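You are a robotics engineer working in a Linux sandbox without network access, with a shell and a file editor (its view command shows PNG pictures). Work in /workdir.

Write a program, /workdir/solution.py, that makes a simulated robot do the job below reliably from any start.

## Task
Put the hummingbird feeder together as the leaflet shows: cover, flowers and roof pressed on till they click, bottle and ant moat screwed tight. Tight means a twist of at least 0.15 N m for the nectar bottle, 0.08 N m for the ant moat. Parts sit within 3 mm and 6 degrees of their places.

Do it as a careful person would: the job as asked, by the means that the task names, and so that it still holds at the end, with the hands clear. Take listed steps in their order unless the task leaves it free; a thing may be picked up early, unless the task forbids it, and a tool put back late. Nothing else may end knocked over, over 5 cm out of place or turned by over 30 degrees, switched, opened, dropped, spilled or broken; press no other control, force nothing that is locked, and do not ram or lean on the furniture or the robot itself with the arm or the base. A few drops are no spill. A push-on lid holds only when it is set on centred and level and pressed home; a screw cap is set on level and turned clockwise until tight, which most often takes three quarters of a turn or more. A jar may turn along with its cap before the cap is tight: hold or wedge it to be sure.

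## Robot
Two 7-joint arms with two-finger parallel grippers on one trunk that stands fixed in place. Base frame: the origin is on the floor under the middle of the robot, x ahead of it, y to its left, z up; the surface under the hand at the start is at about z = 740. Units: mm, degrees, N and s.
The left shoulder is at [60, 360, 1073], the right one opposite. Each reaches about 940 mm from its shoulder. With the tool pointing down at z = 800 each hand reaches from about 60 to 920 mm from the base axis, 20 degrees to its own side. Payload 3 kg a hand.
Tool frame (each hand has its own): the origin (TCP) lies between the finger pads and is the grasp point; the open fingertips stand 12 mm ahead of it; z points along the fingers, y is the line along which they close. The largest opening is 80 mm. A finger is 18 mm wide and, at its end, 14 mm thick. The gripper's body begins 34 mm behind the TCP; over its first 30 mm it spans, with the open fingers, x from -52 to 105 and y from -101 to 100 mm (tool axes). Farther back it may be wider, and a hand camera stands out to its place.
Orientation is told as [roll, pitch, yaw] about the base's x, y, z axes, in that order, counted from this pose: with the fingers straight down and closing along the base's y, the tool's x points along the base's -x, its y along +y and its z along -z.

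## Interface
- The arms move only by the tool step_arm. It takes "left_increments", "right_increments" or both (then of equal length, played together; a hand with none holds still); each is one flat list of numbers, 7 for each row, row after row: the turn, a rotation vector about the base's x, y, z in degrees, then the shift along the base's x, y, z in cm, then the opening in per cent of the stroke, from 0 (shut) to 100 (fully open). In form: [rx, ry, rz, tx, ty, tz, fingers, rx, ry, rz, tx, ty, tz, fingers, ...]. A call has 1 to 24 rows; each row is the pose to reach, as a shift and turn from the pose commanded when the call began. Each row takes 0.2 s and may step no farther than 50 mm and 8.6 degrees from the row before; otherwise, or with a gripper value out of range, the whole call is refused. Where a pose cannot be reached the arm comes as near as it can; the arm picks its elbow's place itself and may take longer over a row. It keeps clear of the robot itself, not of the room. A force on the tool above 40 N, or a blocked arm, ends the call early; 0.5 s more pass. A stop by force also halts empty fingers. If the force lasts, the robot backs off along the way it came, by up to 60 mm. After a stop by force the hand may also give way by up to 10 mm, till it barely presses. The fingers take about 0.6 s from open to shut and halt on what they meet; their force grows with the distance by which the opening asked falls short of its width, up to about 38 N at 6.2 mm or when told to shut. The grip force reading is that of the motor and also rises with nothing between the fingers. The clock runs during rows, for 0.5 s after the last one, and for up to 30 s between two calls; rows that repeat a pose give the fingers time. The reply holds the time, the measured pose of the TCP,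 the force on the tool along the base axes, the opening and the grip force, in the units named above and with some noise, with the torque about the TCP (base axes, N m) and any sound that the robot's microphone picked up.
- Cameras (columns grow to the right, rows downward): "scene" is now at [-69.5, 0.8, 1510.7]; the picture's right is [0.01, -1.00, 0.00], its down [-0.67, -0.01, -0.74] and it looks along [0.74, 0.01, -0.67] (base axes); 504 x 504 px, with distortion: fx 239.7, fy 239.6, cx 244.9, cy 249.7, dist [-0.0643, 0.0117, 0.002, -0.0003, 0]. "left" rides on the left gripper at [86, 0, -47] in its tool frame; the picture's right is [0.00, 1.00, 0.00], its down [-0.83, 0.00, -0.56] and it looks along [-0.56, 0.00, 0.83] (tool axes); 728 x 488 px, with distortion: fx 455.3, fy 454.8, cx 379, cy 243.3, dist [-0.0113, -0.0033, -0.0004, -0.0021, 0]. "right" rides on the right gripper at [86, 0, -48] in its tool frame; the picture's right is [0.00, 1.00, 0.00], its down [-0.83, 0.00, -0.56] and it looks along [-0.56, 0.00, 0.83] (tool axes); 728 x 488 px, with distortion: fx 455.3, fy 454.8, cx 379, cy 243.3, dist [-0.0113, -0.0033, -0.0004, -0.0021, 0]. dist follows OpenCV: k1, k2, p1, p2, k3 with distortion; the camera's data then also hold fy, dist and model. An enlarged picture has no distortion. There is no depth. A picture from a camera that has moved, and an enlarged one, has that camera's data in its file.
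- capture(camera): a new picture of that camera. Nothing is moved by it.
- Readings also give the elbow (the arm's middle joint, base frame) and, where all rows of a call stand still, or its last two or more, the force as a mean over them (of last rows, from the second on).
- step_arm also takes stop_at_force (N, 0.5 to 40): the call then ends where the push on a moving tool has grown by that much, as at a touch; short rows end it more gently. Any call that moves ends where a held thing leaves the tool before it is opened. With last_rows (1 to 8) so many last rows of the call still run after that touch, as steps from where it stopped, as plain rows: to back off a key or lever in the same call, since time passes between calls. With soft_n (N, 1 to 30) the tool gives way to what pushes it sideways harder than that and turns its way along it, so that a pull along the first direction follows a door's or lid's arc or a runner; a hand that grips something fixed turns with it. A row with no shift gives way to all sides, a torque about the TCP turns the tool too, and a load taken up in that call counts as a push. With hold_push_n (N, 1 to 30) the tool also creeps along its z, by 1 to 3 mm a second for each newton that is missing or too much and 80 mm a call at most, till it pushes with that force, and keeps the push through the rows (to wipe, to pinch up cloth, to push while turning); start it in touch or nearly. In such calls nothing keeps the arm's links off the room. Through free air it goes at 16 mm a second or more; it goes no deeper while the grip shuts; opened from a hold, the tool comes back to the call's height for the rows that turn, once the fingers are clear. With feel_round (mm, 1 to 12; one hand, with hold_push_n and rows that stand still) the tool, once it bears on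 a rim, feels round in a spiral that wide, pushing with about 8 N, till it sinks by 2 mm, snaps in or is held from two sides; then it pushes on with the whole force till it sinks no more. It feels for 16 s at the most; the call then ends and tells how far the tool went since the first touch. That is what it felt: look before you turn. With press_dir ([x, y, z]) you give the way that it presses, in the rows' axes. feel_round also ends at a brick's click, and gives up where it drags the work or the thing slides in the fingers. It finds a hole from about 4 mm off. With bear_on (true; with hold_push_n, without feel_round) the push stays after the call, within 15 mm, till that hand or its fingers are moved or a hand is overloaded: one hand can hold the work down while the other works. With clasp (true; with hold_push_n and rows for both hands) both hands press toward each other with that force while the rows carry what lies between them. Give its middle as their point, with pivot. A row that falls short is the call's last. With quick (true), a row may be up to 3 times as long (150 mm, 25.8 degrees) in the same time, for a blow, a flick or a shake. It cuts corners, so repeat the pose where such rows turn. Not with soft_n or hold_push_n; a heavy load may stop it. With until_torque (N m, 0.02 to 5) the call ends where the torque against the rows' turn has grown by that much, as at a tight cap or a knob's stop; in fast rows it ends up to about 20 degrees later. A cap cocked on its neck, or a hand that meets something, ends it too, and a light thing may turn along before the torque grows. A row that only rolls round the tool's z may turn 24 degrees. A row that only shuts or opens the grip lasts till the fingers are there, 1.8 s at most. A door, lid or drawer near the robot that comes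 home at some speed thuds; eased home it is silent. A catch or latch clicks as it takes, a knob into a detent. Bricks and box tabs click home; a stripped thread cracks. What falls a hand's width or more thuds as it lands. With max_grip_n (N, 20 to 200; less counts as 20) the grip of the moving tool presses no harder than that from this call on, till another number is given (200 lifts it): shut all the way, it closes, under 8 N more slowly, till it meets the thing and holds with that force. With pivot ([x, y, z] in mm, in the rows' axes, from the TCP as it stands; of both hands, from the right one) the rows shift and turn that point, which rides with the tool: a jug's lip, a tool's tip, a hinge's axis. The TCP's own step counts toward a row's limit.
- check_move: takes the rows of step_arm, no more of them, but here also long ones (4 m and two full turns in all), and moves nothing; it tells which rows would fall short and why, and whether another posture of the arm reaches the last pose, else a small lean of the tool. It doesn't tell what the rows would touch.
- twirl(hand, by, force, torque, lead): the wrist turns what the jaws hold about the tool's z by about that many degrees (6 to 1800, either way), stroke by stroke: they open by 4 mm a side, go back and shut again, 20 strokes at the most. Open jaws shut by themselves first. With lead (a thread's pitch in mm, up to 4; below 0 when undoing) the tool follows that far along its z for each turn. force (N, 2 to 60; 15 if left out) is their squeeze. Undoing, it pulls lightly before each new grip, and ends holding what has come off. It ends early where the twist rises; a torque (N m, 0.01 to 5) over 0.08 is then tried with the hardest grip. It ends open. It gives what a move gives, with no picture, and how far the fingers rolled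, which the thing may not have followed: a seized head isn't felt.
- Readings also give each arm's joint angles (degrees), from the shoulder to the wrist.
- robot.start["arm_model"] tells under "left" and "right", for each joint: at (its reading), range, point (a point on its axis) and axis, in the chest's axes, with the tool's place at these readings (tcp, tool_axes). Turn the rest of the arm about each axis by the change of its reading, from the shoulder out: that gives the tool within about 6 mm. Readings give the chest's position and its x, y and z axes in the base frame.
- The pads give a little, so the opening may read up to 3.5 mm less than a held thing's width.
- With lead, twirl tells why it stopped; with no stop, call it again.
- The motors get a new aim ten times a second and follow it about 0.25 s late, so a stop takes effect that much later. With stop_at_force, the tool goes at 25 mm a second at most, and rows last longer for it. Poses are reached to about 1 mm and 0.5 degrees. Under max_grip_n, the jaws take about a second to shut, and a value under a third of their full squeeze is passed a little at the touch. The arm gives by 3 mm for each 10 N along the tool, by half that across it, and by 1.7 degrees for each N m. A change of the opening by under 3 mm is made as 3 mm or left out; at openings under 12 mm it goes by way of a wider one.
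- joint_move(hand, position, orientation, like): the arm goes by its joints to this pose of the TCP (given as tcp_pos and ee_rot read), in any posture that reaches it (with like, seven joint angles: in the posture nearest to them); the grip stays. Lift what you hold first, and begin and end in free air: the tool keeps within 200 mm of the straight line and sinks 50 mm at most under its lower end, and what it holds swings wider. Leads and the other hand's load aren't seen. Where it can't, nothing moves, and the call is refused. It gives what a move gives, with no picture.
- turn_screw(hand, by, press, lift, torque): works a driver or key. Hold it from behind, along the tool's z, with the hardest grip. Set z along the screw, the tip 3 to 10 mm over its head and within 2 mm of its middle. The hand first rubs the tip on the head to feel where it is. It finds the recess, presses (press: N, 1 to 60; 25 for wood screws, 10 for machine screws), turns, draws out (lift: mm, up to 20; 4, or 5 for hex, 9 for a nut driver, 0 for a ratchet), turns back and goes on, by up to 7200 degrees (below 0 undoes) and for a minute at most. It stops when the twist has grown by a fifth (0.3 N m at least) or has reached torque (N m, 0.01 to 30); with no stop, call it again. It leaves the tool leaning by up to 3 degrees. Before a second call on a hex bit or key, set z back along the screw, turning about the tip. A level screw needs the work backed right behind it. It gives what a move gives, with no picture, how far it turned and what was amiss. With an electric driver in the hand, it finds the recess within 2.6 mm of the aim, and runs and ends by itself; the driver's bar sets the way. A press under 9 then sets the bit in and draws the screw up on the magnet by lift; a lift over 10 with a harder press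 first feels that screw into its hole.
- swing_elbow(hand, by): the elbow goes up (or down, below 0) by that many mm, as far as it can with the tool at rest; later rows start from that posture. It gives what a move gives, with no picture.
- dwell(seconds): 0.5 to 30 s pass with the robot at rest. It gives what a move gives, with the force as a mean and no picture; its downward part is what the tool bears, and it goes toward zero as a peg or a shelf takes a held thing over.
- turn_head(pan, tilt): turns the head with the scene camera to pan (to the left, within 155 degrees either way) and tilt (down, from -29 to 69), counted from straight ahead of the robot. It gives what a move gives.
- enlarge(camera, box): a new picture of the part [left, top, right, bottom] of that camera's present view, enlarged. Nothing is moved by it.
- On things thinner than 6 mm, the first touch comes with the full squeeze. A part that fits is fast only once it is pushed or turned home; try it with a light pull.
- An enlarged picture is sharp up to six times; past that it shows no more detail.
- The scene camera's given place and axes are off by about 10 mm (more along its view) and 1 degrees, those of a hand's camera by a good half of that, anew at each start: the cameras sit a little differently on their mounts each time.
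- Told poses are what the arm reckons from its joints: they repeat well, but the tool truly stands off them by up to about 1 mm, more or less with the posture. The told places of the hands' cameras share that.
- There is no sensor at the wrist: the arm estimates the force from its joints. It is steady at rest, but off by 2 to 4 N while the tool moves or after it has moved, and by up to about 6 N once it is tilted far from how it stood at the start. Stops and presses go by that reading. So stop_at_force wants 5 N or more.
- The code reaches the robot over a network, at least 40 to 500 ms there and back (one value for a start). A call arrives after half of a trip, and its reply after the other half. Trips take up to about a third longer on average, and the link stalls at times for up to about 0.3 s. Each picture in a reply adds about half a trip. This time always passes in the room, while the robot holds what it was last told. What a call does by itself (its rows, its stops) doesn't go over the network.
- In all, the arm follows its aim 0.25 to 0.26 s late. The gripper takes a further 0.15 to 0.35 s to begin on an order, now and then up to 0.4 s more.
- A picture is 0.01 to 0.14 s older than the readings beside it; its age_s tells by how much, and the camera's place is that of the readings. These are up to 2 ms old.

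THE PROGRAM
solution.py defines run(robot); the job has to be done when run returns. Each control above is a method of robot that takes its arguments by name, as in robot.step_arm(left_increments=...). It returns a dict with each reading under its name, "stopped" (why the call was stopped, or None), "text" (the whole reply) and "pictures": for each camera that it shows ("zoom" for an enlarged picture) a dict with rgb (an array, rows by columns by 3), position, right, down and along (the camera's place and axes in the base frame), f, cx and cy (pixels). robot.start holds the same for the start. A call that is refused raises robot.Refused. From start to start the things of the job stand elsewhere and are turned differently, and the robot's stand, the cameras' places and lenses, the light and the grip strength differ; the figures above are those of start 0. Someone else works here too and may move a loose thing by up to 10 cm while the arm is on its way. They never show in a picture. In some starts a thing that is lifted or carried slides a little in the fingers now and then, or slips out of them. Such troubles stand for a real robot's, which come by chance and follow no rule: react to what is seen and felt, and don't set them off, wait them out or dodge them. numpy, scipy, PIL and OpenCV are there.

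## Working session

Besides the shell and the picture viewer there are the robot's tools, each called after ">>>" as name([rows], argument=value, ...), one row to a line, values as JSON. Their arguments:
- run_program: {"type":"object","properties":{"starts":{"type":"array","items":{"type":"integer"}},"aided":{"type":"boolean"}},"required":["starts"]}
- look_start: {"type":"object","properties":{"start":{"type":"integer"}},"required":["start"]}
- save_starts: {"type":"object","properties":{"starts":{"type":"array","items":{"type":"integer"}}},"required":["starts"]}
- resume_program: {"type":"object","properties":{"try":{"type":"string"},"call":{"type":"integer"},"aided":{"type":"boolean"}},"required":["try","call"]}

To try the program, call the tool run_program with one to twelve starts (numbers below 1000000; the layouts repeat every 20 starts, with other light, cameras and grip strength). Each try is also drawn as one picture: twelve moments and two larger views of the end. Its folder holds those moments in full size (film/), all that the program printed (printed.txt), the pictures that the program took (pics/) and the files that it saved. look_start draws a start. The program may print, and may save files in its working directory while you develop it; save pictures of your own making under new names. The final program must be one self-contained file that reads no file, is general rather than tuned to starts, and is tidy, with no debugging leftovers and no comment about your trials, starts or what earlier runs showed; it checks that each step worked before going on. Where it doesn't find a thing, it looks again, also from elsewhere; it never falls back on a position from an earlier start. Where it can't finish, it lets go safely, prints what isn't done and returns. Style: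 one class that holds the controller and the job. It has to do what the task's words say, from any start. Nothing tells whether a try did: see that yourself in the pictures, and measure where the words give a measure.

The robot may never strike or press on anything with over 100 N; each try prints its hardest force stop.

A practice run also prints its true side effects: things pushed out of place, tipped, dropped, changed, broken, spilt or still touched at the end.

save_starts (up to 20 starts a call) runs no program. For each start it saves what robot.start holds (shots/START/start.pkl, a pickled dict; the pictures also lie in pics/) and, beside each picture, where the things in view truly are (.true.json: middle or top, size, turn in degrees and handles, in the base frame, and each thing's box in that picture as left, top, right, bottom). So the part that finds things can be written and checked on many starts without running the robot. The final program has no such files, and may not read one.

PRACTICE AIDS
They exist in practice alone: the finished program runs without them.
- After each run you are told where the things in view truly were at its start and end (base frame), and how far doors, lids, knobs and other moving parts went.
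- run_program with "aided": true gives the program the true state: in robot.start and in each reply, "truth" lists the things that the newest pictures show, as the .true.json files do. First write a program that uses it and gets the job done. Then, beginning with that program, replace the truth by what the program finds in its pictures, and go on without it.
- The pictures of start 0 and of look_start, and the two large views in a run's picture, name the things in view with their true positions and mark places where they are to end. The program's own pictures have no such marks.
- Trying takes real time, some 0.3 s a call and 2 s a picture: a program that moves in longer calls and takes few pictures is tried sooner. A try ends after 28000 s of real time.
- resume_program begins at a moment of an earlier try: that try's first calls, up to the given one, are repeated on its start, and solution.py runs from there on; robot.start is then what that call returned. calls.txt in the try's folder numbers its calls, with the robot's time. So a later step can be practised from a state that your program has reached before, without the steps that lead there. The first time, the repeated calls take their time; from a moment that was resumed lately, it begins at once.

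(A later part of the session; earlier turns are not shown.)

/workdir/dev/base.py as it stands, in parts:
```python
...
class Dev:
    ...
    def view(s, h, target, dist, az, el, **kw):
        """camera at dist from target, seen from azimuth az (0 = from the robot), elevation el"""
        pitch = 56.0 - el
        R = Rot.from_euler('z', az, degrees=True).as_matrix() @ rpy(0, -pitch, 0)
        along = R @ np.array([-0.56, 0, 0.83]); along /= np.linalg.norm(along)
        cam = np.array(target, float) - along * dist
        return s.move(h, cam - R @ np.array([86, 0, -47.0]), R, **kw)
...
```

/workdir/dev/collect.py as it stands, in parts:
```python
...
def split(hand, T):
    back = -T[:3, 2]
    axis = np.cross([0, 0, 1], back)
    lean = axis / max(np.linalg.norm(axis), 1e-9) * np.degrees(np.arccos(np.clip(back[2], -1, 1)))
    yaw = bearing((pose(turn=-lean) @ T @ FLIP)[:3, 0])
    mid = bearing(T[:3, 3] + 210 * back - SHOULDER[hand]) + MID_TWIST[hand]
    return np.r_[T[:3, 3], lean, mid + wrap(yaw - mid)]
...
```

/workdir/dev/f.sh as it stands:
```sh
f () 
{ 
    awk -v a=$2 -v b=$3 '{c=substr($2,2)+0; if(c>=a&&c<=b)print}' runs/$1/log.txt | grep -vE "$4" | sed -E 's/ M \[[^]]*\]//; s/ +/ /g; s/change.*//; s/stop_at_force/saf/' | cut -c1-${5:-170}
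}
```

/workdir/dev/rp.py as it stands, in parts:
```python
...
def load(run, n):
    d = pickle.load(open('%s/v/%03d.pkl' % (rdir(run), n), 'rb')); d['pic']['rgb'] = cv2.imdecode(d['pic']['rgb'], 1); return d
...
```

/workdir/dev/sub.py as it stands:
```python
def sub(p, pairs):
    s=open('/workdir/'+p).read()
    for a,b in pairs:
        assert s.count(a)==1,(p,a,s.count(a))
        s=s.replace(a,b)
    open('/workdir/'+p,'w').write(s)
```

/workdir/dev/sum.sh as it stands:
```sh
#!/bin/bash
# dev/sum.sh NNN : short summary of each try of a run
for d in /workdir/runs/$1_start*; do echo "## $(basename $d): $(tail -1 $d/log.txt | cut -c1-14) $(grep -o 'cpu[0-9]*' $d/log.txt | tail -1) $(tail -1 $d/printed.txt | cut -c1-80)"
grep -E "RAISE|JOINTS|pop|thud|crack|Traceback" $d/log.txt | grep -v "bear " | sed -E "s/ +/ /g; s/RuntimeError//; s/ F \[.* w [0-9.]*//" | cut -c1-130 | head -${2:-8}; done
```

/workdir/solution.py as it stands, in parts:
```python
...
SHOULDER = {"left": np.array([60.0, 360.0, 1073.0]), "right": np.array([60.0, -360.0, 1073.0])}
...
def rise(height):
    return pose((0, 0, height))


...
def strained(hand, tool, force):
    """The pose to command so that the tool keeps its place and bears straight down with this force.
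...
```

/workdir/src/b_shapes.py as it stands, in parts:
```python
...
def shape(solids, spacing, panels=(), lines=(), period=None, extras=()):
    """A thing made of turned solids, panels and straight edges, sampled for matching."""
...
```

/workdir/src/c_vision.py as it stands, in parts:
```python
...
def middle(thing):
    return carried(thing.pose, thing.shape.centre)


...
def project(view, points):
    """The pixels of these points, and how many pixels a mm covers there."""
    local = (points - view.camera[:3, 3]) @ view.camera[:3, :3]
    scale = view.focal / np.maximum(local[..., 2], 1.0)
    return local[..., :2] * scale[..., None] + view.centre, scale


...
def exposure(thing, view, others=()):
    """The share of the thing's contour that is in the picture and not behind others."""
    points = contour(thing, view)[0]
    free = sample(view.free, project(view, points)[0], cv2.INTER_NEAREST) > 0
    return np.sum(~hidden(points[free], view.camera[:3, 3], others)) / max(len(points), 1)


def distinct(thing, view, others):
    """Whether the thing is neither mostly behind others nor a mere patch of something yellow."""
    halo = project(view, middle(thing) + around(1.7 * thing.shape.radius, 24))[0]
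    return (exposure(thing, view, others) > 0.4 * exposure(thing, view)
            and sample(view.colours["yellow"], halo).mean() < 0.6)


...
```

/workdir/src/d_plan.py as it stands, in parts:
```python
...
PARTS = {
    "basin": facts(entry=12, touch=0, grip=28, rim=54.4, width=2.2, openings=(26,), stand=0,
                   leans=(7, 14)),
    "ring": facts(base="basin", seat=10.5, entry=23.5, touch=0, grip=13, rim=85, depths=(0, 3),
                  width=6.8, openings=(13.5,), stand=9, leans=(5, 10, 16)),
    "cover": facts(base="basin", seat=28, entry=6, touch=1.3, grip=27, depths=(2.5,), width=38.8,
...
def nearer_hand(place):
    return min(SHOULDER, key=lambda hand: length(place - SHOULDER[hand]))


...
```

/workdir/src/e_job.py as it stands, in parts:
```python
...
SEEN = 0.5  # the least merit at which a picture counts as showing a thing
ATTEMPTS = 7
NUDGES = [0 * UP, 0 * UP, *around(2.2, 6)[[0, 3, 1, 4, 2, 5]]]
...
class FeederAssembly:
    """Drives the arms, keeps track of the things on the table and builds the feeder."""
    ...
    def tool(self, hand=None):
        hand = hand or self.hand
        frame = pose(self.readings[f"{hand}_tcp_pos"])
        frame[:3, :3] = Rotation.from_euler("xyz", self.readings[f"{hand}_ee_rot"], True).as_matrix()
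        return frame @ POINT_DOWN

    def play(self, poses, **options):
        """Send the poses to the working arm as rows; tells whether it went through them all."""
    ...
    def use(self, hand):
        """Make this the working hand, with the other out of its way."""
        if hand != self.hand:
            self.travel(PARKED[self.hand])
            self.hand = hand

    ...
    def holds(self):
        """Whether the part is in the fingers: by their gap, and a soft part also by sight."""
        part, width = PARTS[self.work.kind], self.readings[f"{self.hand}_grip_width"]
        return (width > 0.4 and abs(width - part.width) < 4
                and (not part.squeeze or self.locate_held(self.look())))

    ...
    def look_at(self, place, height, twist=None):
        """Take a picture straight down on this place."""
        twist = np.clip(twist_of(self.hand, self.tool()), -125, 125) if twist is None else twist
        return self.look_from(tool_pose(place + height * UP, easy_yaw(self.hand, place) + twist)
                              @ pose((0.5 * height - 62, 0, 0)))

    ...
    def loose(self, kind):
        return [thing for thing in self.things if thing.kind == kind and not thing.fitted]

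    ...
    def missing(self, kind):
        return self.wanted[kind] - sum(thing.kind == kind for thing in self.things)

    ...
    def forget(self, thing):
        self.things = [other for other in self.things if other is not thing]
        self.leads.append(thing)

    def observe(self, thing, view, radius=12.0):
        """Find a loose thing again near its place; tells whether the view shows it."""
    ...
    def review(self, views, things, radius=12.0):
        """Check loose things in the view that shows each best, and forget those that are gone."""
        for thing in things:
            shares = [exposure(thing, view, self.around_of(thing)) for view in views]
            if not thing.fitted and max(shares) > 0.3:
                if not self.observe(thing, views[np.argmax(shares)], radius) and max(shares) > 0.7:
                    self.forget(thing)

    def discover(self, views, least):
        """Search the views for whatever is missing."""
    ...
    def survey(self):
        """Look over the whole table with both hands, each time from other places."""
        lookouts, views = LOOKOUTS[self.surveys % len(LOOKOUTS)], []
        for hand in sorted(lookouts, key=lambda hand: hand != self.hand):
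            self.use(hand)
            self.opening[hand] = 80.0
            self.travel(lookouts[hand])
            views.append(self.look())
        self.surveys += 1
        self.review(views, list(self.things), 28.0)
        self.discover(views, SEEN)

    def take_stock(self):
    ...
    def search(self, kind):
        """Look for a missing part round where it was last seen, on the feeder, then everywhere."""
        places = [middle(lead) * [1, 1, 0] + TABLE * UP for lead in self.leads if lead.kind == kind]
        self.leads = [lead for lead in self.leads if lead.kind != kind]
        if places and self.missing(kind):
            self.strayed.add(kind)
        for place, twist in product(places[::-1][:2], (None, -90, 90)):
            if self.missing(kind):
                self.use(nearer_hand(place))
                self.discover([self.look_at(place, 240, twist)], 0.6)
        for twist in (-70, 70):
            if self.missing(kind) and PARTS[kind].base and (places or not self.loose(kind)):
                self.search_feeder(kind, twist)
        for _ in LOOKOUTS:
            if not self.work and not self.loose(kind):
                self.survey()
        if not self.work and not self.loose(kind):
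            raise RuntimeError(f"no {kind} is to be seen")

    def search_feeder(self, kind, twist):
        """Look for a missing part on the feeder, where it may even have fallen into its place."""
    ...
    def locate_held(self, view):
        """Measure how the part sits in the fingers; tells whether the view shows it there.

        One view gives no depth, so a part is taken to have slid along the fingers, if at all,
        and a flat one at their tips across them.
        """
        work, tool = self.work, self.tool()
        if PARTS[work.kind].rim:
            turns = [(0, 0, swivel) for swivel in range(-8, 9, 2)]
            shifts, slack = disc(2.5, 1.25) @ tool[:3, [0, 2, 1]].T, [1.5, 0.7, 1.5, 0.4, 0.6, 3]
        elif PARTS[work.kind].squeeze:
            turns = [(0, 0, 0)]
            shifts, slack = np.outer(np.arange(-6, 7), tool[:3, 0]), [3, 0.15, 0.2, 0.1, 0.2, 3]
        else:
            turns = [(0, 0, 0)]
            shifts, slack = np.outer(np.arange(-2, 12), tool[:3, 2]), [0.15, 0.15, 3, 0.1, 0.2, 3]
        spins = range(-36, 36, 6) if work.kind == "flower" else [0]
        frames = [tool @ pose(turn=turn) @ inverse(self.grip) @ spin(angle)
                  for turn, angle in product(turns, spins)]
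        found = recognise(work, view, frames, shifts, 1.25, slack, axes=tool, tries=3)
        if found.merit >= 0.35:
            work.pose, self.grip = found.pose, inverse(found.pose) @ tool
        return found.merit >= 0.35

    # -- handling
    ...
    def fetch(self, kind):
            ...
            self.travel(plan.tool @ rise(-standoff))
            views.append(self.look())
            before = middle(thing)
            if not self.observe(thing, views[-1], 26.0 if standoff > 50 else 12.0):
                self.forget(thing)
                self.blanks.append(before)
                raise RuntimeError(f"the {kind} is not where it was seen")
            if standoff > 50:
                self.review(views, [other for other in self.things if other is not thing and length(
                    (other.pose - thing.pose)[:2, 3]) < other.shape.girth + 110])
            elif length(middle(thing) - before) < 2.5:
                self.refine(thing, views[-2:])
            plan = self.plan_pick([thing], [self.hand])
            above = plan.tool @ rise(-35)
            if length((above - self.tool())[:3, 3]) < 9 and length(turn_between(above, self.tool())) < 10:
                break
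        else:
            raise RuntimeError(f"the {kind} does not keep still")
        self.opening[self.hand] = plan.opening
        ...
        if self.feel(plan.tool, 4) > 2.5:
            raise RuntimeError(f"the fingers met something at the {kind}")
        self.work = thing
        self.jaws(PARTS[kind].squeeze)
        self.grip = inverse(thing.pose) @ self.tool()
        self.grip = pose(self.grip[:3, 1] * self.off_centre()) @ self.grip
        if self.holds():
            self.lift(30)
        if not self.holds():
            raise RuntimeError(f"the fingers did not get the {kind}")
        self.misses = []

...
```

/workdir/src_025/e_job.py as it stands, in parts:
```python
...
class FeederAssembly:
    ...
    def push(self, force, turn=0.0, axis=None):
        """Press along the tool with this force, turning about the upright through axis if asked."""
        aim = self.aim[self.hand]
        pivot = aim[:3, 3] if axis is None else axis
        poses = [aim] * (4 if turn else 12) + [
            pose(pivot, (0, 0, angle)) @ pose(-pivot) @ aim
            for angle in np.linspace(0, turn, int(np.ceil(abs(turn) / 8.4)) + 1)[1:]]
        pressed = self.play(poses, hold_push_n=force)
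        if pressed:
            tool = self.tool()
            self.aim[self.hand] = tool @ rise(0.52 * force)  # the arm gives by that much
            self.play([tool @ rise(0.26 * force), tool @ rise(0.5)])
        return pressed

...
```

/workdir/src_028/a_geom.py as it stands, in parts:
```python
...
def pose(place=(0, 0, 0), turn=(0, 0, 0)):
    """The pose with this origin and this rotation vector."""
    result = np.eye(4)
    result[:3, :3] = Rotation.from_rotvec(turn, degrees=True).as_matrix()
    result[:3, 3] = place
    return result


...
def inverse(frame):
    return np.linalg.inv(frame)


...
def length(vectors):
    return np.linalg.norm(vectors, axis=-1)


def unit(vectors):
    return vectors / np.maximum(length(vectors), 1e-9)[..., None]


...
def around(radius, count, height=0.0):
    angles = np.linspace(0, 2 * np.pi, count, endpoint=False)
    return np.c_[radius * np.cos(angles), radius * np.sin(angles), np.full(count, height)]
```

View /workdir/pics/a.png

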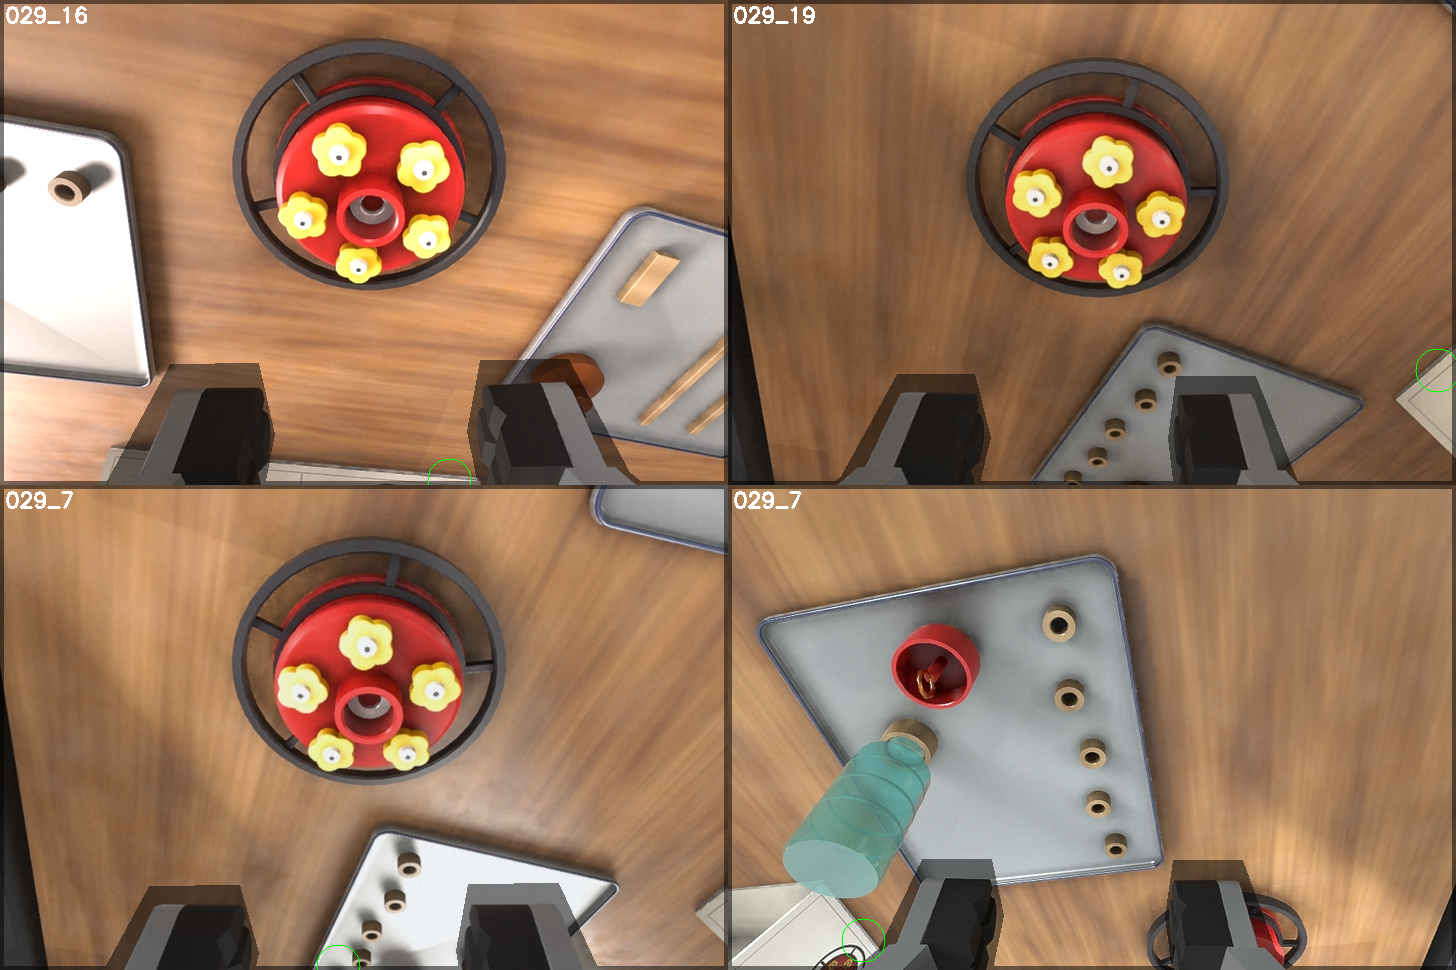

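```bash
cd /workdir && dev/sum.sh 029 30 | grep -v "washer" | cut -c1-170; . dev/f.sh; c=$(grep "met something" runs/029_start1/log.txt | awk '{print substr($2,2)}'); f 029_start1 $((c-6)) $((c+12)) "bear|tray" 150; grep -B3 "stopped on its way" runs/029_start19/log.txt | cut -c1-330
```

```text
## 029_start1: 1085.1 c538  = cpu240 The feeder is assembled.
 333.3 c151 RAISE fetch ('the fingers met something at the flower')
## 029_start13: 1034.3 c512  = cpu219 The feeder is assembled.
## 029_start14: 1028.0 c503  = cpu206 The feeder is assembled.
## 029_start15:  980.5 c491  = cpu205 The feeder is assembled.
 393.4 c184 JOINTS [44.9, 31.5, -37.5, 147.2, -46.4, -23.9, 50.9]
 395.9 c185 JOINTS [43.6, 36.9, -35.5, 144.0, -44.2, -26.1, 51.0]
 397.1 c186 JOINTS [43.7, 36.9, -35.5, 144.0, -44.2, -26.1, 51.0]
 398.8 c187 JOINTS [42.0, 29.7, -34.9, 145.9, -47.8, -21.2, 51.1]
## 029_start18: 1057.6 c497  = cpu202 The feeder is assembled.
 662.5 c270 RAISE move ('the arm was stopped on its way')
## 029_start3:  956.7 c489  = cpu203 The feeder is assembled.
## 029_start5: 1042.9 c502  = cpu199 The feeder is assembled.
 786.1 c370 ARM left {} [470.9, 180.0, 938.8] [0.4, 0.2, -67.0] ['heard: snap, pop']
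 318.9 c145 LOOK 37 right [391.5 233. 905.2] tw44 sl0 j7 -66.1 cpu129
 318.9 c145 feeder True cover [434.7 208.6 768. ] T0.0 y7 m0.81 ERR [ 0.7 -0.4 -0. ] trueT0 y-119 merit 0.85
 318.9 c145 measure True [-0.1 0.2 0.5] flower [400.2 228.3 776.5] T1.1 y-13 m0.78 ERR [ 1. -0.7 0.5] trueT0 y167
 318.9 c145 ===== plug_in flower
 318.9 c145 plan right flower [ 528. -206.1 741.8] T0.0 y-32 m0.77 ERR [ 0. -14.1 -5.2] trueT0 y2 cost8.7 open40 slant0 pitch0 gz23.4 tw31
 324.5 c147 LOOK 38 right [ 528. -205.7 875.8] tw31 sl0 j7 -60.2 cpu131
 324.5 c147 observe True flower [ 528. -191.2 745.9] T0.0 y-35 m0.88 ERR [ 0. 0.8 -1.1] trueT0 y2
 324.5 c147 observe False moat [ 613.8 -210.3 732.8] T0.0 y-0 m0.80 ERR [ 3.8 -25.3 -11.2] trueT0 y-90
 324.5 c147 FORGET moat [ 613.8 -210.3 732.8] T0.0 y-0 m0.80 ERR [ 3.8 -25.3 -11.2] trueT0 y-90
 324.5 c147 plan right flower [ 528. -191.2 745.9] T0.0 y-35 m0.88 ERR [ 0. 0.8 -1.1] trueT0 y2 cost7.4 open40 slant0 pitch0 gz19.4 tw27
 328.0 c149 LOOK 39 right [ 527.2 -191.1 800.1] tw27 sl0 j7 -45.6 cpu132
 328.0 c149 observe True flower [ 527. -192.3 747.2] T0.0 y-35 m0.88 ERR [-1. -0.3 0.2] trueT0 y2
 328.0 c149 plan right flower [ 527.5 -191.9 746.8] T0.0 y-34 m0.88 ERR [-0.5 0.1 -0.2] trueT0 y2 cost7.4 open40 slant0 pitch0 gz19.4 tw27
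 333.3 c151 ARM right {'saf': 7} [528.2, -191.8, 770.2] [-0.6, 0.0, 91.5] F [0.2, 0.3, 1.0] w 38.2 ['stopped in row 9 (right hand): touch']
 333.3 c151 RAISE fetch RuntimeError('the fingers met something at the flower')
 335.0 c152 plan right flower [ 527.5 -191.9 746.8] T0.0 y-34 m0.88 ERR [-0.5 0.1 -0.2] trueT0 y2 cost7.8 open40 slant0 pitch0 gz19.4 tw-9
 337.2 c154 LOOK 40 right [ 526.8 -192.3 875.8] tw-9 sl1 j7 -23.7 cpu134
 337.2 c154 observe True flower [ 528.2 -191.5 745.7] T0.0 y-34 m0.88 ERR [ 0.2 0.5 -1.3] trueT0 y2
 337.2 c154 plan right flower [ 528.2 -191.5 745.7] T0.0 y-34 m0.88 ERR [ 0.2 0.5 -1.3] trueT0 y2 cost7.2 open40 slant0 pitch0 gz19.4 tw-9
 340.2 c156 LOOK 41 right [ 527.8 -192. 800. ] tw-9 sl1 j7 -14.5 cpu135
 340.2 c156 observe True flower [ 527.5 -192.3 746.7] T0.0 y-34 m0.87 ERR [-0.5 -0.3 -0.3] trueT0 y2
 340.2 c156 plan right flower [ 527.8 -191.9 746.5] T0.0 y-34 m0.87 ERR [-0.2 0.1 -0.5] trueT0 y2 cost7.2 open40 slant0 pitch0 gz19.4 tw-9
 345.4 c158 ARM right {'saf': 7} [527.6, -191.6, 765.7] [-0.1, 0.0, 55.9] F [-0.8, -0.1, 0.9] w 38.2 []
 346.6 c159 ARM right {} [527.4, -191.9, 765.8] [0.2, -0.3, 55.9] F [0.7, -0.7, -0.5] w 28.5 []
 348.3 c160 INHAND flower true [-0.7 0.3 6.4] believed [-0.2 -0. 7.3] tilt 0 slant0 z795
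 351.2 c162 LOOK 42 right [405.9 181.5 849.1] tw-30 sl1 j7 5.4 cpu136
 351.2 c162 held True m0.73 flower [405.7 181.6 830.9] T0.4 y-18 m0.87 ERR [-0.2 -0.4 -0.1] trueT1 y19 
 351.2 c162 feeder True cover [433.5 208. 768. ] T0.0 y7 m0.81 ERR [-0.5 -1. -0. ] trueT0 y-119 merit 0.67
 648.3 c269    new washer [ 217.9 -421.9  755.6] T29.9 y85 m0.85 ERR [-230.1 -612.2  -27.2] trueT0 y-142
 648.3 c269    plan left washer [ 217.9 -421.9  755.6] T29.9 y85 m0.85 ERR [-230.1 -612.2  -27.2] trueT0 y-142 cost31.0 open42 slant12 pitch42 gz13.8 tw33
 662.5 c270     ARM left {} [275.7, -296.4, 938.4] [0.2, -10.0, -89.8] F [-1.9, 1.8, 0.5] M [-0.31, -0.3, 0.08] w 42.0 ['left hand out of reach, approached as far as the arm can: row 17 (row 17: the arm would meet the other arm; short by 43.0 mm and 1.0 degrees)']
 662.5 c270     RAISE move RuntimeError('the arm was stopped on its way')
```

```bash
cd /workdir && . dev/f.sh; grep -E "moat|LOOK" runs/029_start1/log.txt | grep -B1 moat | head -14 | sed -E 's/ +/ /g' | cut -c1-130; echo; f 029_start5 366 384 "xxx" 140 | grep -v "^.*bear [0-9]* .*ZZZ"; python3 - <<'E'
import re,glob
# worst believed-vs-true errors of loose things after any observe/new
for d in sorted(glob.glob('/workdir/runs/029_start*')):
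    bad=[]
    for l in open(d+'/log.txt'):
        m=re.search(r'c(\d+) +(observe True|new) (\w+) \[(.*?)\].* m([\d.]+) ERR \[(.*?)\]',l)
        if m and m[3]!='washer' and int(m[1])>30:
            e=[float(x) for x in m[6].split()]
            if max(map(abs,e))>6: bad.append('c%s %s %s m%s %s'%(m[1],m[2][:3],m[3],m[5],[round(x) for x in e]))
    print(d[-7:],bad[:6])
E
```

```text
 7.4 c5 LOOK 2 left [ 449.3 400.1 1150.3] tw39 sl0 j7 -4.1 cpu0
 7.4 c5 new moat [ 606.7 -186.1 739.2] T1.0 y-0 m0.79 ERR [-2.8 -0.9 -4.8] trueT0 y-90
--
 116.0 c44 LOOK 15 right [ 482.2 -183.8 1077.9] tw8 sl0 j7 -65.2 cpu78
 116.0 c44 observe True moat [ 610.1 -185. 744.4] T0.0 y-0 m0.79 ERR [ 0.1 -0. 0.4] trueT0 y-90
 136.3 c47 LOOK 16 left [ 554.7 374.5 1058.9] tw-7 sl0 j7 -47.9 cpu92
 136.3 c47 observe True moat [ 613.8 -210.3 732.8] T0.0 y-0 m0.80 ERR [ 3.8 -25.3 -11.2] trueT0 y-90
--
 324.5 c147 LOOK 38 right [ 528. -205.7 875.8] tw31 sl0 j7 -60.2 cpu131
 324.5 c147 observe False moat [ 613.8 -210.3 732.8] T0.0 y-0 m0.80 ERR [ 3.8 -25.3 -11.2] trueT0 y-90
 324.5 c147 FORGET moat [ 613.8 -210.3 732.8] T0.0 y-0 m0.80 ERR [ 3.8 -25.3 -11.2] trueT0 y-90
--
 844.8 c416 LOOK 91 left [ 425.3 199.2 1056.9] tw2 sl0 j7 -89.5 cpu218
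 844.8 c416 ===== screw_on moat

 781.5 c366 ARM left {'saf': 7} [471.2, 180.0, 940.1] [-0.1, 0.1, -67.0] F [2.3, 0.1, 1.7] w 24.6 ['stopped in row 10 (left hand): touch']
 781.5 c366 delivered roof [470.9 180.3 906.4] T0.3 y-31 m0.79 ERR [-0. 0.4 0.4] trueT0 y-125 over seat [ 0.4 -0.2 1.7]
 782.6 c367 bear 8 d [-0.5 0.1 -0.5] F [3.3, -0.5, 6.1] 
 783.7 c368 bear 12 d [-0.6 0.1 0. ] F [2.8, -0.3, 10.8] 
 784.9 c369 bear 16 d [-0.3 0.1 -0.2] F [2.0, 0.1, 15.6] 
 786.1 c370 ARM left {} [470.9, 180.0, 938.8] [0.4, 0.2, -67.0] F [2.8, 1.2, 17.3] w 24.6 ['heard: snap, pop']
 786.1 c370 bear 20 d [-0.3 0. -0.6] F [2.8, 1.2, 17.3] snap, pop
 787.2 c371 bear 24 d [-0.2 0. -0.1] F [1.8, 1.5, 21.3] 
 788.3 c372 bear 28 d [ 0. -0.3 0. ] F [-0.5, 2.1, 25.8] 
 789.5 c373 bear 32 d [ 0. -0.2 0. ] F [1.8, 1.4, 29.8] 
 790.6 c374 bear 32 d [ 0. -0.2 0. ] F [1.4, 1.3, 30.2] 
 791.8 c375 bear 32 d [ 0. -0.2 0. ] F [1.9, 1.5, 30.0] 
 792.9 c376 bear 32 d [ 0. -0.2 0. ] F [1.9, 1.2, 29.9] 
 794.0 c377 bear 32 d [ 0.1 -0.3 -0.1] F [1.8, 0.9, 29.9] 
 795.1 c378 bear 0 d [ 0. -0.2 0.1] F [2.7, -0.2, 0.3] 
 796.5 c379 ARM left {} [471.2, 179.9, 938.7] [0.1, 0.4, -67.0] F [2.8, 0.2, 0.1] w 34.8 []
 800.0 c382 LOOK 72 left [ 473.8 171.5 1055.9] tw3 sl0 j7 -40.6 cpu184
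 800.0 c382 feeder True roof [471.2 180.2 904.7] T0.3 y-31 m0.79 ERR [ 1.2 0.3 -0.3] trueT0 y-126 merit 0.84
 800.0 c382 measure True [ 0.5 -0.1 0.8] roof [471.2 180.3 905.5] T0.6 y-43 m0.84 ERR [1.2 0.5 0.5] trueT0 y-126
 800.0 c382 ===== screw_on moat
 800.0 c382 plan right moat [ 609.6 -235.2 743.7] T0.0 y-0 m0.84 ERR [-0.4 -0.2 -0.3] trueT0 y-90 cost7.9 open66 slant0 pitch0 gz36.0 tw-4
_start1 ['c44 obs roof m0.73 [8, 16, -6]', 'c44 obs flower m0.86 [2, 2, -7]', 'c47 obs moat m0.80 [4, -25, -11]', 'c47 obs flower m0.77 [0, -14, -5]', 'c47 obs bottle m0.52 [2, -9, -6]']
start13 ['c44 obs flower m0.85 [2, 4, -6]', 'c44 obs flower m0.87 [3, 1, -9]', 'c47 obs flower m0.82 [-1, -9, -6]', 'c47 obs flower m0.78 [-1, -12, -7]']
start14 ['c44 obs roof m0.80 [6, 14, -6]', 'c47 obs moat m0.69 [2, -14, -8]', 'c47 obs flower m0.76 [0, -10, -5]', 'c47 obs flower m0.74 [0, -11, -6]', 'c47 obs flower m0.78 [1, -7, -5]', 'c49 obs ring m0.53 [0, -1, -7]']
start15 ['c44 obs flower m0.88 [2, 1, -8]', 'c44 obs flower m0.87 [1, 5, -7]', 'c47 obs flower m0.73 [-2, -18, -7]', 'c47 obs flower m0.79 [-2, -11, -6]', 'c47 obs flower m0.67 [-2, -10, -4]']
start16 ['c44 new roof m0.77 [0, 7, -1]', 'c47 obs flower m0.62 [0, -9, -5]']
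start18 []
start19 ['c44 obs roof m0.80 [5, 8, 0]', 'c44 obs flower m0.82 [3, 8, -6]', 'c47 obs flower m0.77 [4, -15, -7]', 'c47 obs flower m0.82 [3, -7, -6]', 'c47 obs flower m0.69 [2, -6, -3]', 'c269 obs roof m0.82 [6, 8, -1]']
_start3 ['c44 obs roof m0.79 [3, 7, -4]', 'c44 obs flower m0.86 [1, 0, -6]', 'c47 obs flower m0.81 [-2, -9, -5]']
_start5 ['c44 obs roof m0.80 [4, 6, -3]']
_start7 ['c47 obs flower m0.71 [0, -7, -4]']
```

```bash
cd /workdir && grep -E "pop" runs/02[5-9]_start*/log.txt | grep -v " bear " | sed -E "s/runs.//; s/.log.txt//; s/ +/ /g; s/ARM (left|right)//; s/ M \[[^]]*\]//; s/hold_push_n/hp/" | cut -c1-170 | head -24; python3 - <<'E'
import pickle
for n in (71,72,73,78):
    t=pickle.load(open('/workdir/runs/029_start5/v/%03d.pkl'%n,'rb'))['truth']
    print(n,[(o['name'].split()[-1],o['foot_top_z'],o['tilt']) for o in t if o['name'] in('feeder cover','copper roof','nectar bottle')])
print([o for o in t if o['name'] in('feeder cover','copper roof')])
E
sed -n 368,373p runs/029_start5/calls.txt | cut -c1-200
```

```text
025_start0: 514.4 c244  {'hp': 28} [457.6, 124.5, 904.9] [0.0, -0.7, -30.1] F [-0.3, 1.5, 23.8] w 55.2 ['heard: pop']
025_start0: 704.0 c336  {'hp': 29} [464.7, 125.9, 937.8] [-0.6, 0.1, 97.0] F [-3.2, -6.9, 30.4] w 24.9 ['heard: snap, pop']
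025_start10: 648.5 c288  {} [456.0, -250.5, 910.7] [-0.3, -0.5, 91.2] F [1.6, -1.9, 2.6] w 54.8 ['heard: pop', 'stopped in row 20 (right hand): the force on the tool pass
025_start11: 549.1 c251  {'hp': 28} [455.9, 62.0, 904.2] [-0.1, -0.2, 75.3] F [-4.8, -3.9, 28.1] w 55.6 ['heard: pop']
025_start11: 655.5 c296  {'hp': 29} [455.9, 60.8, 936.8] [0.3, 0.2, -83.1] F [-7.4, 1.7, 27.8] w 24.6 ['heard: snap, pop']
025_start17: 516.4 c238  {'hp': 28} [436.0, 170.8, 906.2] [-0.1, 0.0, 82.9] F [-6.1, -4.4, 28.7] w 55.2 ['heard: pop']
029_start5: 786.1 c370  {} [470.9, 180.0, 938.8] [0.4, 0.2, -67.0] F [2.8, 1.2, 17.3] w 24.6 ['heard: snap, pop']
71 [('cover', [768.0, 804.0], 0), ('bottle', [787.0, 915.0], 0), ('roof', [959.0, 1006.0], 0)]
72 [('cover', [768.0, 804.0], 0), ('bottle', [787.0, 915.0], 0), ('roof', [905.0, 951.0], 0)]
73 [('cover', [768.0, 804.0], 0), ('bottle', [787.0, 915.0], 0), ('roof', [905.0, 951.0], 0)]
78 [('cover', [768.0, 804.0], 0), ('bottle', [787.0, 915.0], 0), ('roof', [905.0, 951.0], 0)]
[{'name': 'feeder cover', 'centre': [471.0, 180.0, 786.0], 'size': [116.0, 116.0, 36.0], 'yaw': -25.0, 'tilt': 0, 'foot_top_z': [768.0, 804.0]}, {'name': 'copper roof', 'centre': [471.0, 180.0, 928.0], 'size': [64.0, 64.0, 46.0], 'yaw': -126.0, 'tilt': 0, 'foot_top_z': [905.0, 951.0]}]
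368 783.7 s step_arm
369 784.9 s step_arm
370 786.1 s step_arm
371 787.2 s step_arm
372 788.3 s step_arm
373 789.5 s step_arm
```

```bash
cd /workdir && python3 - <<'E'
exec(open('dev/sub.py').read())
sub('src/e_job.py',[
('''            if not self.holds():
                raise RuntimeError(f"the {work.kind} has slipped out")
            limit''','''            if not part.squeeze and not self.holds():
                raise RuntimeError(f"the {work.kind} has slipped out")
            limit'''),
('''        if found.merit >= 0.35:
            work.pose, self.grip = found.pose, inverse(found.pose) @ tool
        return found.merit >= 0.35
''','''        blur = 2.3 if PARTS[work.kind].squeeze else 0  # a soft part is squeezed out of round
        if found.merit >= 0.3 and length(middle(found) - middle(work)) >= blur:
            work.pose, self.grip = found.pose, inverse(found.pose) @ tool
        return found.merit >= 0.3
'''),
('''                if not self.observe(thing, views[np.argmax(shares)], radius) and max(shares) > 0.7:
                    self.forget(thing)
''','''                if not self.observe(thing, views[np.argmax(shares)], radius) and max(shares) > 0.7:
                    self.forget(thing)
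'''),
('''                self.review(views, list(self.things), 28.0)
                self.discover(views, 0.55)
''','''                self.review(views, [thing for thing in self.things
                                    if nearer_hand(middle(thing)) == hand], 28.0)
                self.discover(views, 0.55)
'''),
('''                self.review(views, [other for other in self.things if other is not thing and length(
                    (other.pose - thing.pose)[:2, 3]) < other.shape.girth + 110])
''','''                known = len(self.things)
                self.review(views, [other for other in self.things if other is not thing and length(
                    (other.pose - thing.pose)[:2, 3]) < other.shape.girth + 110])
                if len(self.things) < known:
                    self.discover(views, 0.6)
'''),
('''        """Look for a missing part round where it was last seen, on the feeder, then everywhere."""''',
 '''        """Look for a missing part on the feeder, round where it was last seen, then everywhere."""'''),
('''        for place, twist in product(places[::-1][:2], (None, -90, 90)):
            if self.missing(kind):
                self.use(nearer_hand(place))
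                self.discover([self.look_at(place, 240, twist)], 0.6)
        for twist in (-70, 70):
            if self.missing(kind) and PARTS[kind].base and (places or not self.loose(kind)):
                self.search_feeder(kind, twist)
''','''        near = places and length(places[-1] - self.site) < 130
        for twist in (None, -70, 70):
            if self.missing(kind) and PARTS[kind].base and near:
                self.search_feeder(kind, twist)
        for place, twist in product(places[::-1][:2], (None, -90, 90)):
            if self.missing(kind):
                self.use(nearer_hand(place))
                self.discover([self.look_at(place, 240, twist)], 0.6)
        for twist in (-70, 70):
            if self.missing(kind) and PARTS[kind].base and not near and (places or not self.loose(kind)):
                self.search_feeder(kind, twist)
'''),
('ATTEMPTS = 7','ATTEMPTS = 10'),
])
sub('src/c_vision.py',[
('''    """Whether the thing is neither mostly behind others nor a mere patch of something yellow."""
    halo = project(view, middle(thing) + around(1.7 * thing.shape.radius, 24))[0]
    return (exposure(thing, view, others) > 0.4 * exposure(thing, view)
''','''    """Whether the thing is not mostly behind others, nor a patch of yellow or a thin white line."""
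    halo = project(view, middle(thing) + around(1.7 * thing.shape.radius, 24))[0]
    facing = abs(unit(middle(thing) - view.camera[:3, 3]) @ thing.pose[:3, 2])
    return (exposure(thing, view, others) > 0.4 * exposure(thing, view)
            and (thing.kind != "washer" or facing > 0.5)
'''),
])
E
grep -n "self.site" src/e_job.py; cat dev/base.py | head -40; sed -n 1,12p runs/029_start5/calls.txt; grep "=====" runs/029_start5/log.txt | tail -4
```

```text
43:        self.site = None
310:        near = places and length(places[-1] - self.site) < 130
424:            return pose(self.site)
651:            self.site = self.free_spot(basin, SHOULDER)
652:            if length(basin.pose[:3, 3] - self.site) > 15:
import numpy as np, cv2, pickle, os
from scipy.spatial.transform import Rotation as Rot
R0 = np.diag([-1.0, 1.0, -1.0])
def rpy(r, p, y):
    return Rot.from_euler('xyz', [r, p, y], degrees=True).as_matrix() @ R0
def to_rpy(R):
    return Rot.from_matrix(R @ R0).as_euler('xyz', degrees=True)
class Dev:
    def __init__(s, robot):
        s.robot = robot
        s.last = robot.start
        s.cmd = {}
        s.grip = {}
        s.n = 0
        s.truth = {}
        for h in ('left', 'right'):
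            s.sync(h)
            s.grip[h] = 100.0 if s.last[h + '_grip_width'] > 79 else (0.0 if s.last[h+'_grasp_force']>5 else s.last[h + '_grip_width']/0.8)
        s.note(robot.start)
    def note(s, r):
        if 'left_tcp_pos' in r: s.last = r
        if r.get('truth'):
            t = r['truth']
            s.tr = t['things'] if isinstance(t, dict) else t
        return r
    def T(s, name):
        return [o for o in s.tr if name in o['name']]
    def pos(s, h): return np.array(s.last[h + '_tcp_pos'], float)
    def rot(s, h): return rpy(*s.last[h + '_ee_rot'])
    def sync(s, h): s.cmd[h] = (s.pos(h), s.rot(h))
    def show(s, h, tag=''):
        r = s.last
        extra = [l[:500] for l in r['text'].split('\n') if not l.startswith(('left_', 'right_', 'time', 'chest', 'head', 'left joints', 'right joints', 'stops so'))]
        print(f"[{tag}] t={r['time']} {h} p={r[h+'_tcp_pos']} r={r[h+'_ee_rot']} F={r[h+'_wrist_force']} M={r[h+'_moment']} w={r[h+'_grip_width']} g={r[h+'_grasp_force']} {extra}")
    def move(s, h, p=None, R=None, grip=None, step=40.0, astep=8.0, hold=0, **kw):
        p0, Ra = s.cmd[h]
        p = p0 if p is None else np.array(p, float)
        R = Ra if R is None else R
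        if grip is not None: s.grip[h] = grip
        rv = Rot.from_matrix(R @ Ra.T).as_rotvec(degrees=True)
1 2.5 s step_arm
2 2.7 s enlarge
3 5.8 s step_arm
4 7.9 s step_arm
5 8.2 s enlarge
6 43.4 s step_arm
7 45.6 s step_arm
8 45.8 s enlarge
9 49.9 s step_arm
10 50.0 s enlarge
11 54.7 s step_arm
12 55.0 s enlarge
 462.9 c218  ===== screw_on bottle
 746.3 c351  ===== press_on roof
 800.0 c382  ===== screw_on moat
1042.9 c502  ===== withdraw
```

```bash
cd /workdir && python3 - <<'E'
exec(open('dev/sub.py').read())
sub('src/e_job.py',[
('''        near = places and length(places[-1] - self.site) < 130
        for twist in (None, -70, 70):
            if self.missing(kind) and PARTS[kind].base and near:
''','''        near = PARTS[kind].base and places and length(places[-1] - self.site) < 130
        for twist in (None, -70, 70):
            if self.missing(kind) and near:
''')])
E
cat > dev/e14.py <<'E'

def run(robot):
    np.set_printoptions(suppress=True, precision=1)
    robot.start['pictures'] = {h: dict(rgb=np.zeros((488, 728, 3)), right=(1, 0, 0), down=(0, 1, 0), along=(0, 0, 1), position=(0, 0, 0)) for h in SHOULDER}
    j = FeederAssembly(robot); j.hand = h = 'left'; j.opening[h] = 0.0
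    rest = j.tool(); rest[:2, 3] += (0.3, -0.1); j.aim[h] = strained(h, rest, 16)
    call = j.call
    def c(control, **kw):
        r = call(control, **kw); j.r = r; return r
    j.call = c
    def show(tag):
        r = j.r; t = r.get('truth'); t = t['things'] if isinstance(t, dict) else t
        print(tag, r[h + '_tcp_pos'], r[h + '_wrist_force'], r.get('heard') or '', [(o['name'].split()[-1][:4], o['foot_top_z'][0]) for o in t or () if o['name'].split()[-1] in ('basin', 'cover', 'bottle', 'roof')])
    def bear(f): j.bear(rest, f); show('bear %d' % f)
    def lifttest():
        bear(0); base = j.aim[h].copy()
        j.play([rise(z) @ base for z in (1, 2, 3, 4, 5, 6)]); show('lift')
        j.play([rise(z) @ base for z in (5, 4, 3, 2, 1, 0)]); show('down')
    j.call('enlarge', camera=h, box=[0, 0, 728, 488])
    bear(20)
    if MODE == 'A':
        lifttest()
        for f in (12, 20, 28, 32): bear(f)
        lifttest()
    else:
        for f in (24, 28, 32, 32): bear(f)
        lifttest()
        for f in (12, 20, 28, 32): bear(f)
        lifttest()
E
(cat src/[a-e]_*.py dev/e14.py; echo "MODE='B'") > solution.py
```

```text
(no output)
```

>>> resume_program(try="029_start5", call=369, aided=true)

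```text
start 5: the program ran to its end; ended at 806 s after 16 calls; force stops 0; side effects: feeder roof is still touched; picture: runs/030_start5/film.png
truly, at the start (base frame, mm): feeder basin middle [703.0, 182.0, 757.0], turned 5.0 degrees; perch ring middle [629.0, 538.0, 757.0], turned -93.0 degrees; neck washer middle [551.0, 397.0, 754.0], turned -93.0 degrees; feeder cover middle [655.0, -55.0, 762.0], turned -90.0 degrees; feeder flower middle [528.0, -18.0, 759.0], turned -90.0 degrees; feeder flower middle [394.0, -113.0, 752.0], turned -41.0 degrees; feeder flower middle [557.0, -67.0, 756.0], turned 165.0 degrees; feeder flower middle [377.0, -201.0, 752.0], turned -33.0 degrees; feeder flower middle [528.0, -242.0, 759.0], turned 2.0 degrees; nectar bottle middle [670.0, -165.0, 808.0], turned -90.0 degrees; copper roof middle [676.0, 390.0, 769.0], turned -93.0 degrees; ant moat middle [610.0, -235.0, 775.0], turned -90.0 degrees; flower tray middle [610.0, -130.0, 751.0], turned -90.0 degrees; perch tray middle [627.0, 493.0, 748.0], turned -93.0 degrees
truly, at the end (base frame, mm): feeder basin middle [470.0, 180.0, 757.0], turned -56.0 degrees; perch ring middle [471.0, 181.0, 757.0], turned -57.0 degrees; neck washer middle [470.0, 181.0, 785.0], turned -85.0 degrees; feeder cover middle [470.0, 180.0, 786.0], turned -25.0 degrees; feeder flower middle [505.0, 200.0, 789.0], turned -19.0 degrees; feeder flower middle [431.0, 185.0, 789.0], turned 52.0 degrees; feeder flower middle [500.0, 153.0, 789.0], turned -95.0 degrees; feeder flower middle [463.0, 219.0, 789.0], turned 7.0 degrees; feeder flower middle [454.0, 144.0, 789.0], turned 46.0 degrees; nectar bottle middle [470.0, 180.0, 851.0], turned -96.0 degrees; copper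 roof middle [470.0, 180.0, 928.0], turned -126.0 degrees; ant moat middle [610.0, -235.0, 775.0], turned -90.0 degrees; flower tray middle [610.0, -130.0, 751.0], turned -90.0 degrees; perch tray middle [627.0, 493.0, 748.0], turned -93.0 degrees
bear 20 [470.6, 180.2, 938.7] [2.1, 1.5, 15.9] snap [('basi', 740.0), ('cove', 768.0), ('bott', 787.0), ('roof', 905.0)]
bear 24 [470.7, 180.1, 938.7] [1.1, 2.0, 21.2]  [('basi', 740.0), ('cove', 768.0), ('bott', 787.0), ('roof', 905.0)]
bear 28 [470.8, 180.1, 938.7] [-0.5, 3.2, 26.7]  [('basi', 740.0), ('cove', 768.0), ('bott', 787.0), ('roof', 905.0)]
bear 32 [470.8, 180.1, 938.7] [-1.1, 3.3, 28.7]  [('basi', 740.0), ('cove', 768.0), ('bott', 787.0), ('roof', 905.0)]
bear 32 [470.8, 180.0, 938.6] [-0.9, 3.8, 29.1]  [('basi', 740.0), ('cove', 768.0), ('bott', 787.0), ('roof', 905.0)]
bear 0 [470.7, 180.1, 938.7] [2.0, 0.1, 0.4]  [('basi', 740.0), ('cove', 768.0), ('bott', 787.0), ('roof', 905.0)]
lift [471.0, 179.6, 944.1] [2.2, 0.3, -4.8]  [('basi', 745.0), ('cove', 773.0), ('bott', 792.0), ('roof', 910.0)]
down [471.1, 179.8, 938.7] [2.2, 0.4, -3.0]  [('basi', 740.0), ('cove', 768.0), ('bott', 787.0), ('roof', 905.0)]
bear 12 [471.0, 179.8, 938.7] [2.0, 0.5, 9.6]  [('basi', 740.0), ('cove', 768.0), ('bott', 787.0), ('roof', 905.0)]
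bear 20 [471.1, 179.7, 938.6] [2.3, 1.8, 15.6]  [('basi', 740.0), ('cove', 768.0), ('bott', 787.0), ('roof', 905.0)]
bear 28 [471.1, 179.6, 938.6] [0.3, 3.1, 22.7]  [('basi', 740.0), ('cove', 768.0), ('bott', 787.0), ('roof', 905.0)]
bear 32 [471.0, 179.7, 938.6] [2.0, 1.8, 26.3]  [('basi', 740.0), ('cove', 768.0), ('bott', 787.0), ('roof', 905.0)]
bear 0 [471.2, 179.7, 938.7] [2.0, 0.6, -0.2]  [('basi', 740.0), ('cove', 768.0), ('bott', 787.0), ('roof', 905.0)]
lift [471.0, 179.5, 944.0] [2.2, -0.5, -5.5]  [('basi', 745.0), ('cove', 773.0), ('bott', 792.0), ('roof', 910.0)]
down [471.0, 179.5, 938.9] [2.1, -0.2, -4.6]  [('basi', 740.0), ('cove', 768.0), ('bott', 787.0), ('roof', 905.0)]
```

```bash
cd /workdir && python3 - <<'E'
s=open('dev/e14.py').read()
s=s.replace("    bear(20)\n","    rest[:2, 3] += OFF\n    bear(20)\n")
open('dev/e14.py','w').write(s)
E
(cat src/[a-e]_*.py dev/e14.py; echo "MODE='A'; OFF=(1.2,-0.6)") > solution.py
```

```text
(no output)
```

>>> resume_program(try="029_start5", call=369, aided=true)

```text
start 5: the program ran to its end; ended at 801 s after 12 calls; force stops 0; side effects: feeder roof is still touched; picture: runs/031_start5/film.png
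truly, at the start (base frame, mm): feeder basin middle [703.0, 182.0, 757.0], turned 5.0 degrees; perch ring middle [629.0, 538.0, 757.0], turned -93.0 degrees; neck washer middle [551.0, 397.0, 754.0], turned -93.0 degrees; feeder cover middle [655.0, -55.0, 762.0], turned -90.0 degrees; feeder flower middle [528.0, -18.0, 759.0], turned -90.0 degrees; feeder flower middle [394.0, -113.0, 752.0], turned -41.0 degrees; feeder flower middle [557.0, -67.0, 756.0], turned 165.0 degrees; feeder flower middle [377.0, -201.0, 752.0], turned -33.0 degrees; feeder flower middle [528.0, -242.0, 759.0], turned 2.0 degrees; nectar bottle middle [670.0, -165.0, 808.0], turned -90.0 degrees; copper roof middle [676.0, 390.0, 769.0], turned -93.0 degrees; ant moat middle [610.0, -235.0, 775.0], turned -90.0 degrees; flower tray middle [610.0, -130.0, 751.0], turned -90.0 degrees; perch tray middle [627.0, 493.0, 748.0], turned -93.0 degrees
truly, at the end (base frame, mm): feeder basin middle [471.0, 180.0, 757.0], turned -56.0 degrees; perch ring middle [471.0, 181.0, 756.0], turned -57.0 degrees; feeder cover middle [471.0, 180.0, 787.0], turned -25.0 degrees; feeder flower middle [506.0, 200.0, 789.0], turned -19.0 degrees; feeder flower middle [432.0, 185.0, 790.0], turned 52.0 degrees; feeder flower middle [501.0, 153.0, 789.0], turned -95.0 degrees; feeder flower middle [464.0, 219.0, 790.0], turned 7.0 degrees; feeder flower middle [455.0, 144.0, 790.0], turned 46.0 degrees; nectar bottle middle [472.0, 180.0, 852.0], turned -96.0 degrees; copper roof middle [472.0, 180.0, 929.0], turned -126.0 degrees; ant moat middle [610.0, -235.0, 775.0], turned -90.0 degrees; flower tray middle [610.0, -130.0, 751.0], turned -90.0 degrees; perch tray middle [627.0, 493.0, 748.0], turned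 -93.0 degrees
bear 20 [471.5, 179.5, 938.8] [0.7, 1.4, 15.1] snap, pop [('basi', 740.0), ('cove', 768.0), ('bott', 787.0), ('roof', 905.0)]
bear 0 [471.8, 179.7, 939.0] [1.1, 0.3, 0.4]  [('basi', 740.0), ('cove', 768.0), ('bott', 787.0), ('roof', 905.0)]
lift [471.7, 179.6, 944.5] [2.3, 0.1, -3.0]  [('basi', 740.0), ('cove', 773.0), ('bott', 792.0), ('roof', 910.0)]
down [472.4, 179.0, 939.8] [1.5, 0.2, 1.9]  [('basi', 740.0), ('cove', 769.0), ('bott', 788.0), ('roof', 906.0)]
bear 12 [472.3, 179.5, 939.7] [1.9, 0.1, 10.0]  [('basi', 740.0), ('cove', 769.0), ('bott', 788.0), ('roof', 906.0)]
bear 20 [472.1, 179.0, 939.5] [2.6, 0.2, 16.1]  [('basi', 740.0), ('cove', 769.0), ('bott', 787.0), ('roof', 906.0)]
bear 28 [471.9, 179.2, 938.8] [0.3, 0.5, 23.2]  [('basi', 740.0), ('cove', 768.0), ('bott', 787.0), ('roof', 905.0)]
bear 32 [472.0, 179.1, 938.7] [0.2, 0.5, 27.3]  [('basi', 740.0), ('cove', 768.0), ('bott', 787.0), ('roof', 905.0)]
bear 0 [472.0, 179.1, 938.9] [1.8, -0.4, -0.2]  [('basi', 740.0), ('cove', 768.0), ('bott', 787.0), ('roof', 905.0)]
lift [472.2, 179.4, 944.5] [1.5, -0.2, -3.2]  [('basi', 740.0), ('cove', 773.0), ('bott', 792.0), ('roof', 910.0)]
down [472.5, 179.4, 940.0] [0.6, 0.0, 2.3]  [('basi', 740.0), ('cove', 769.0), ('bott', 788.0), ('roof', 906.0)]
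```

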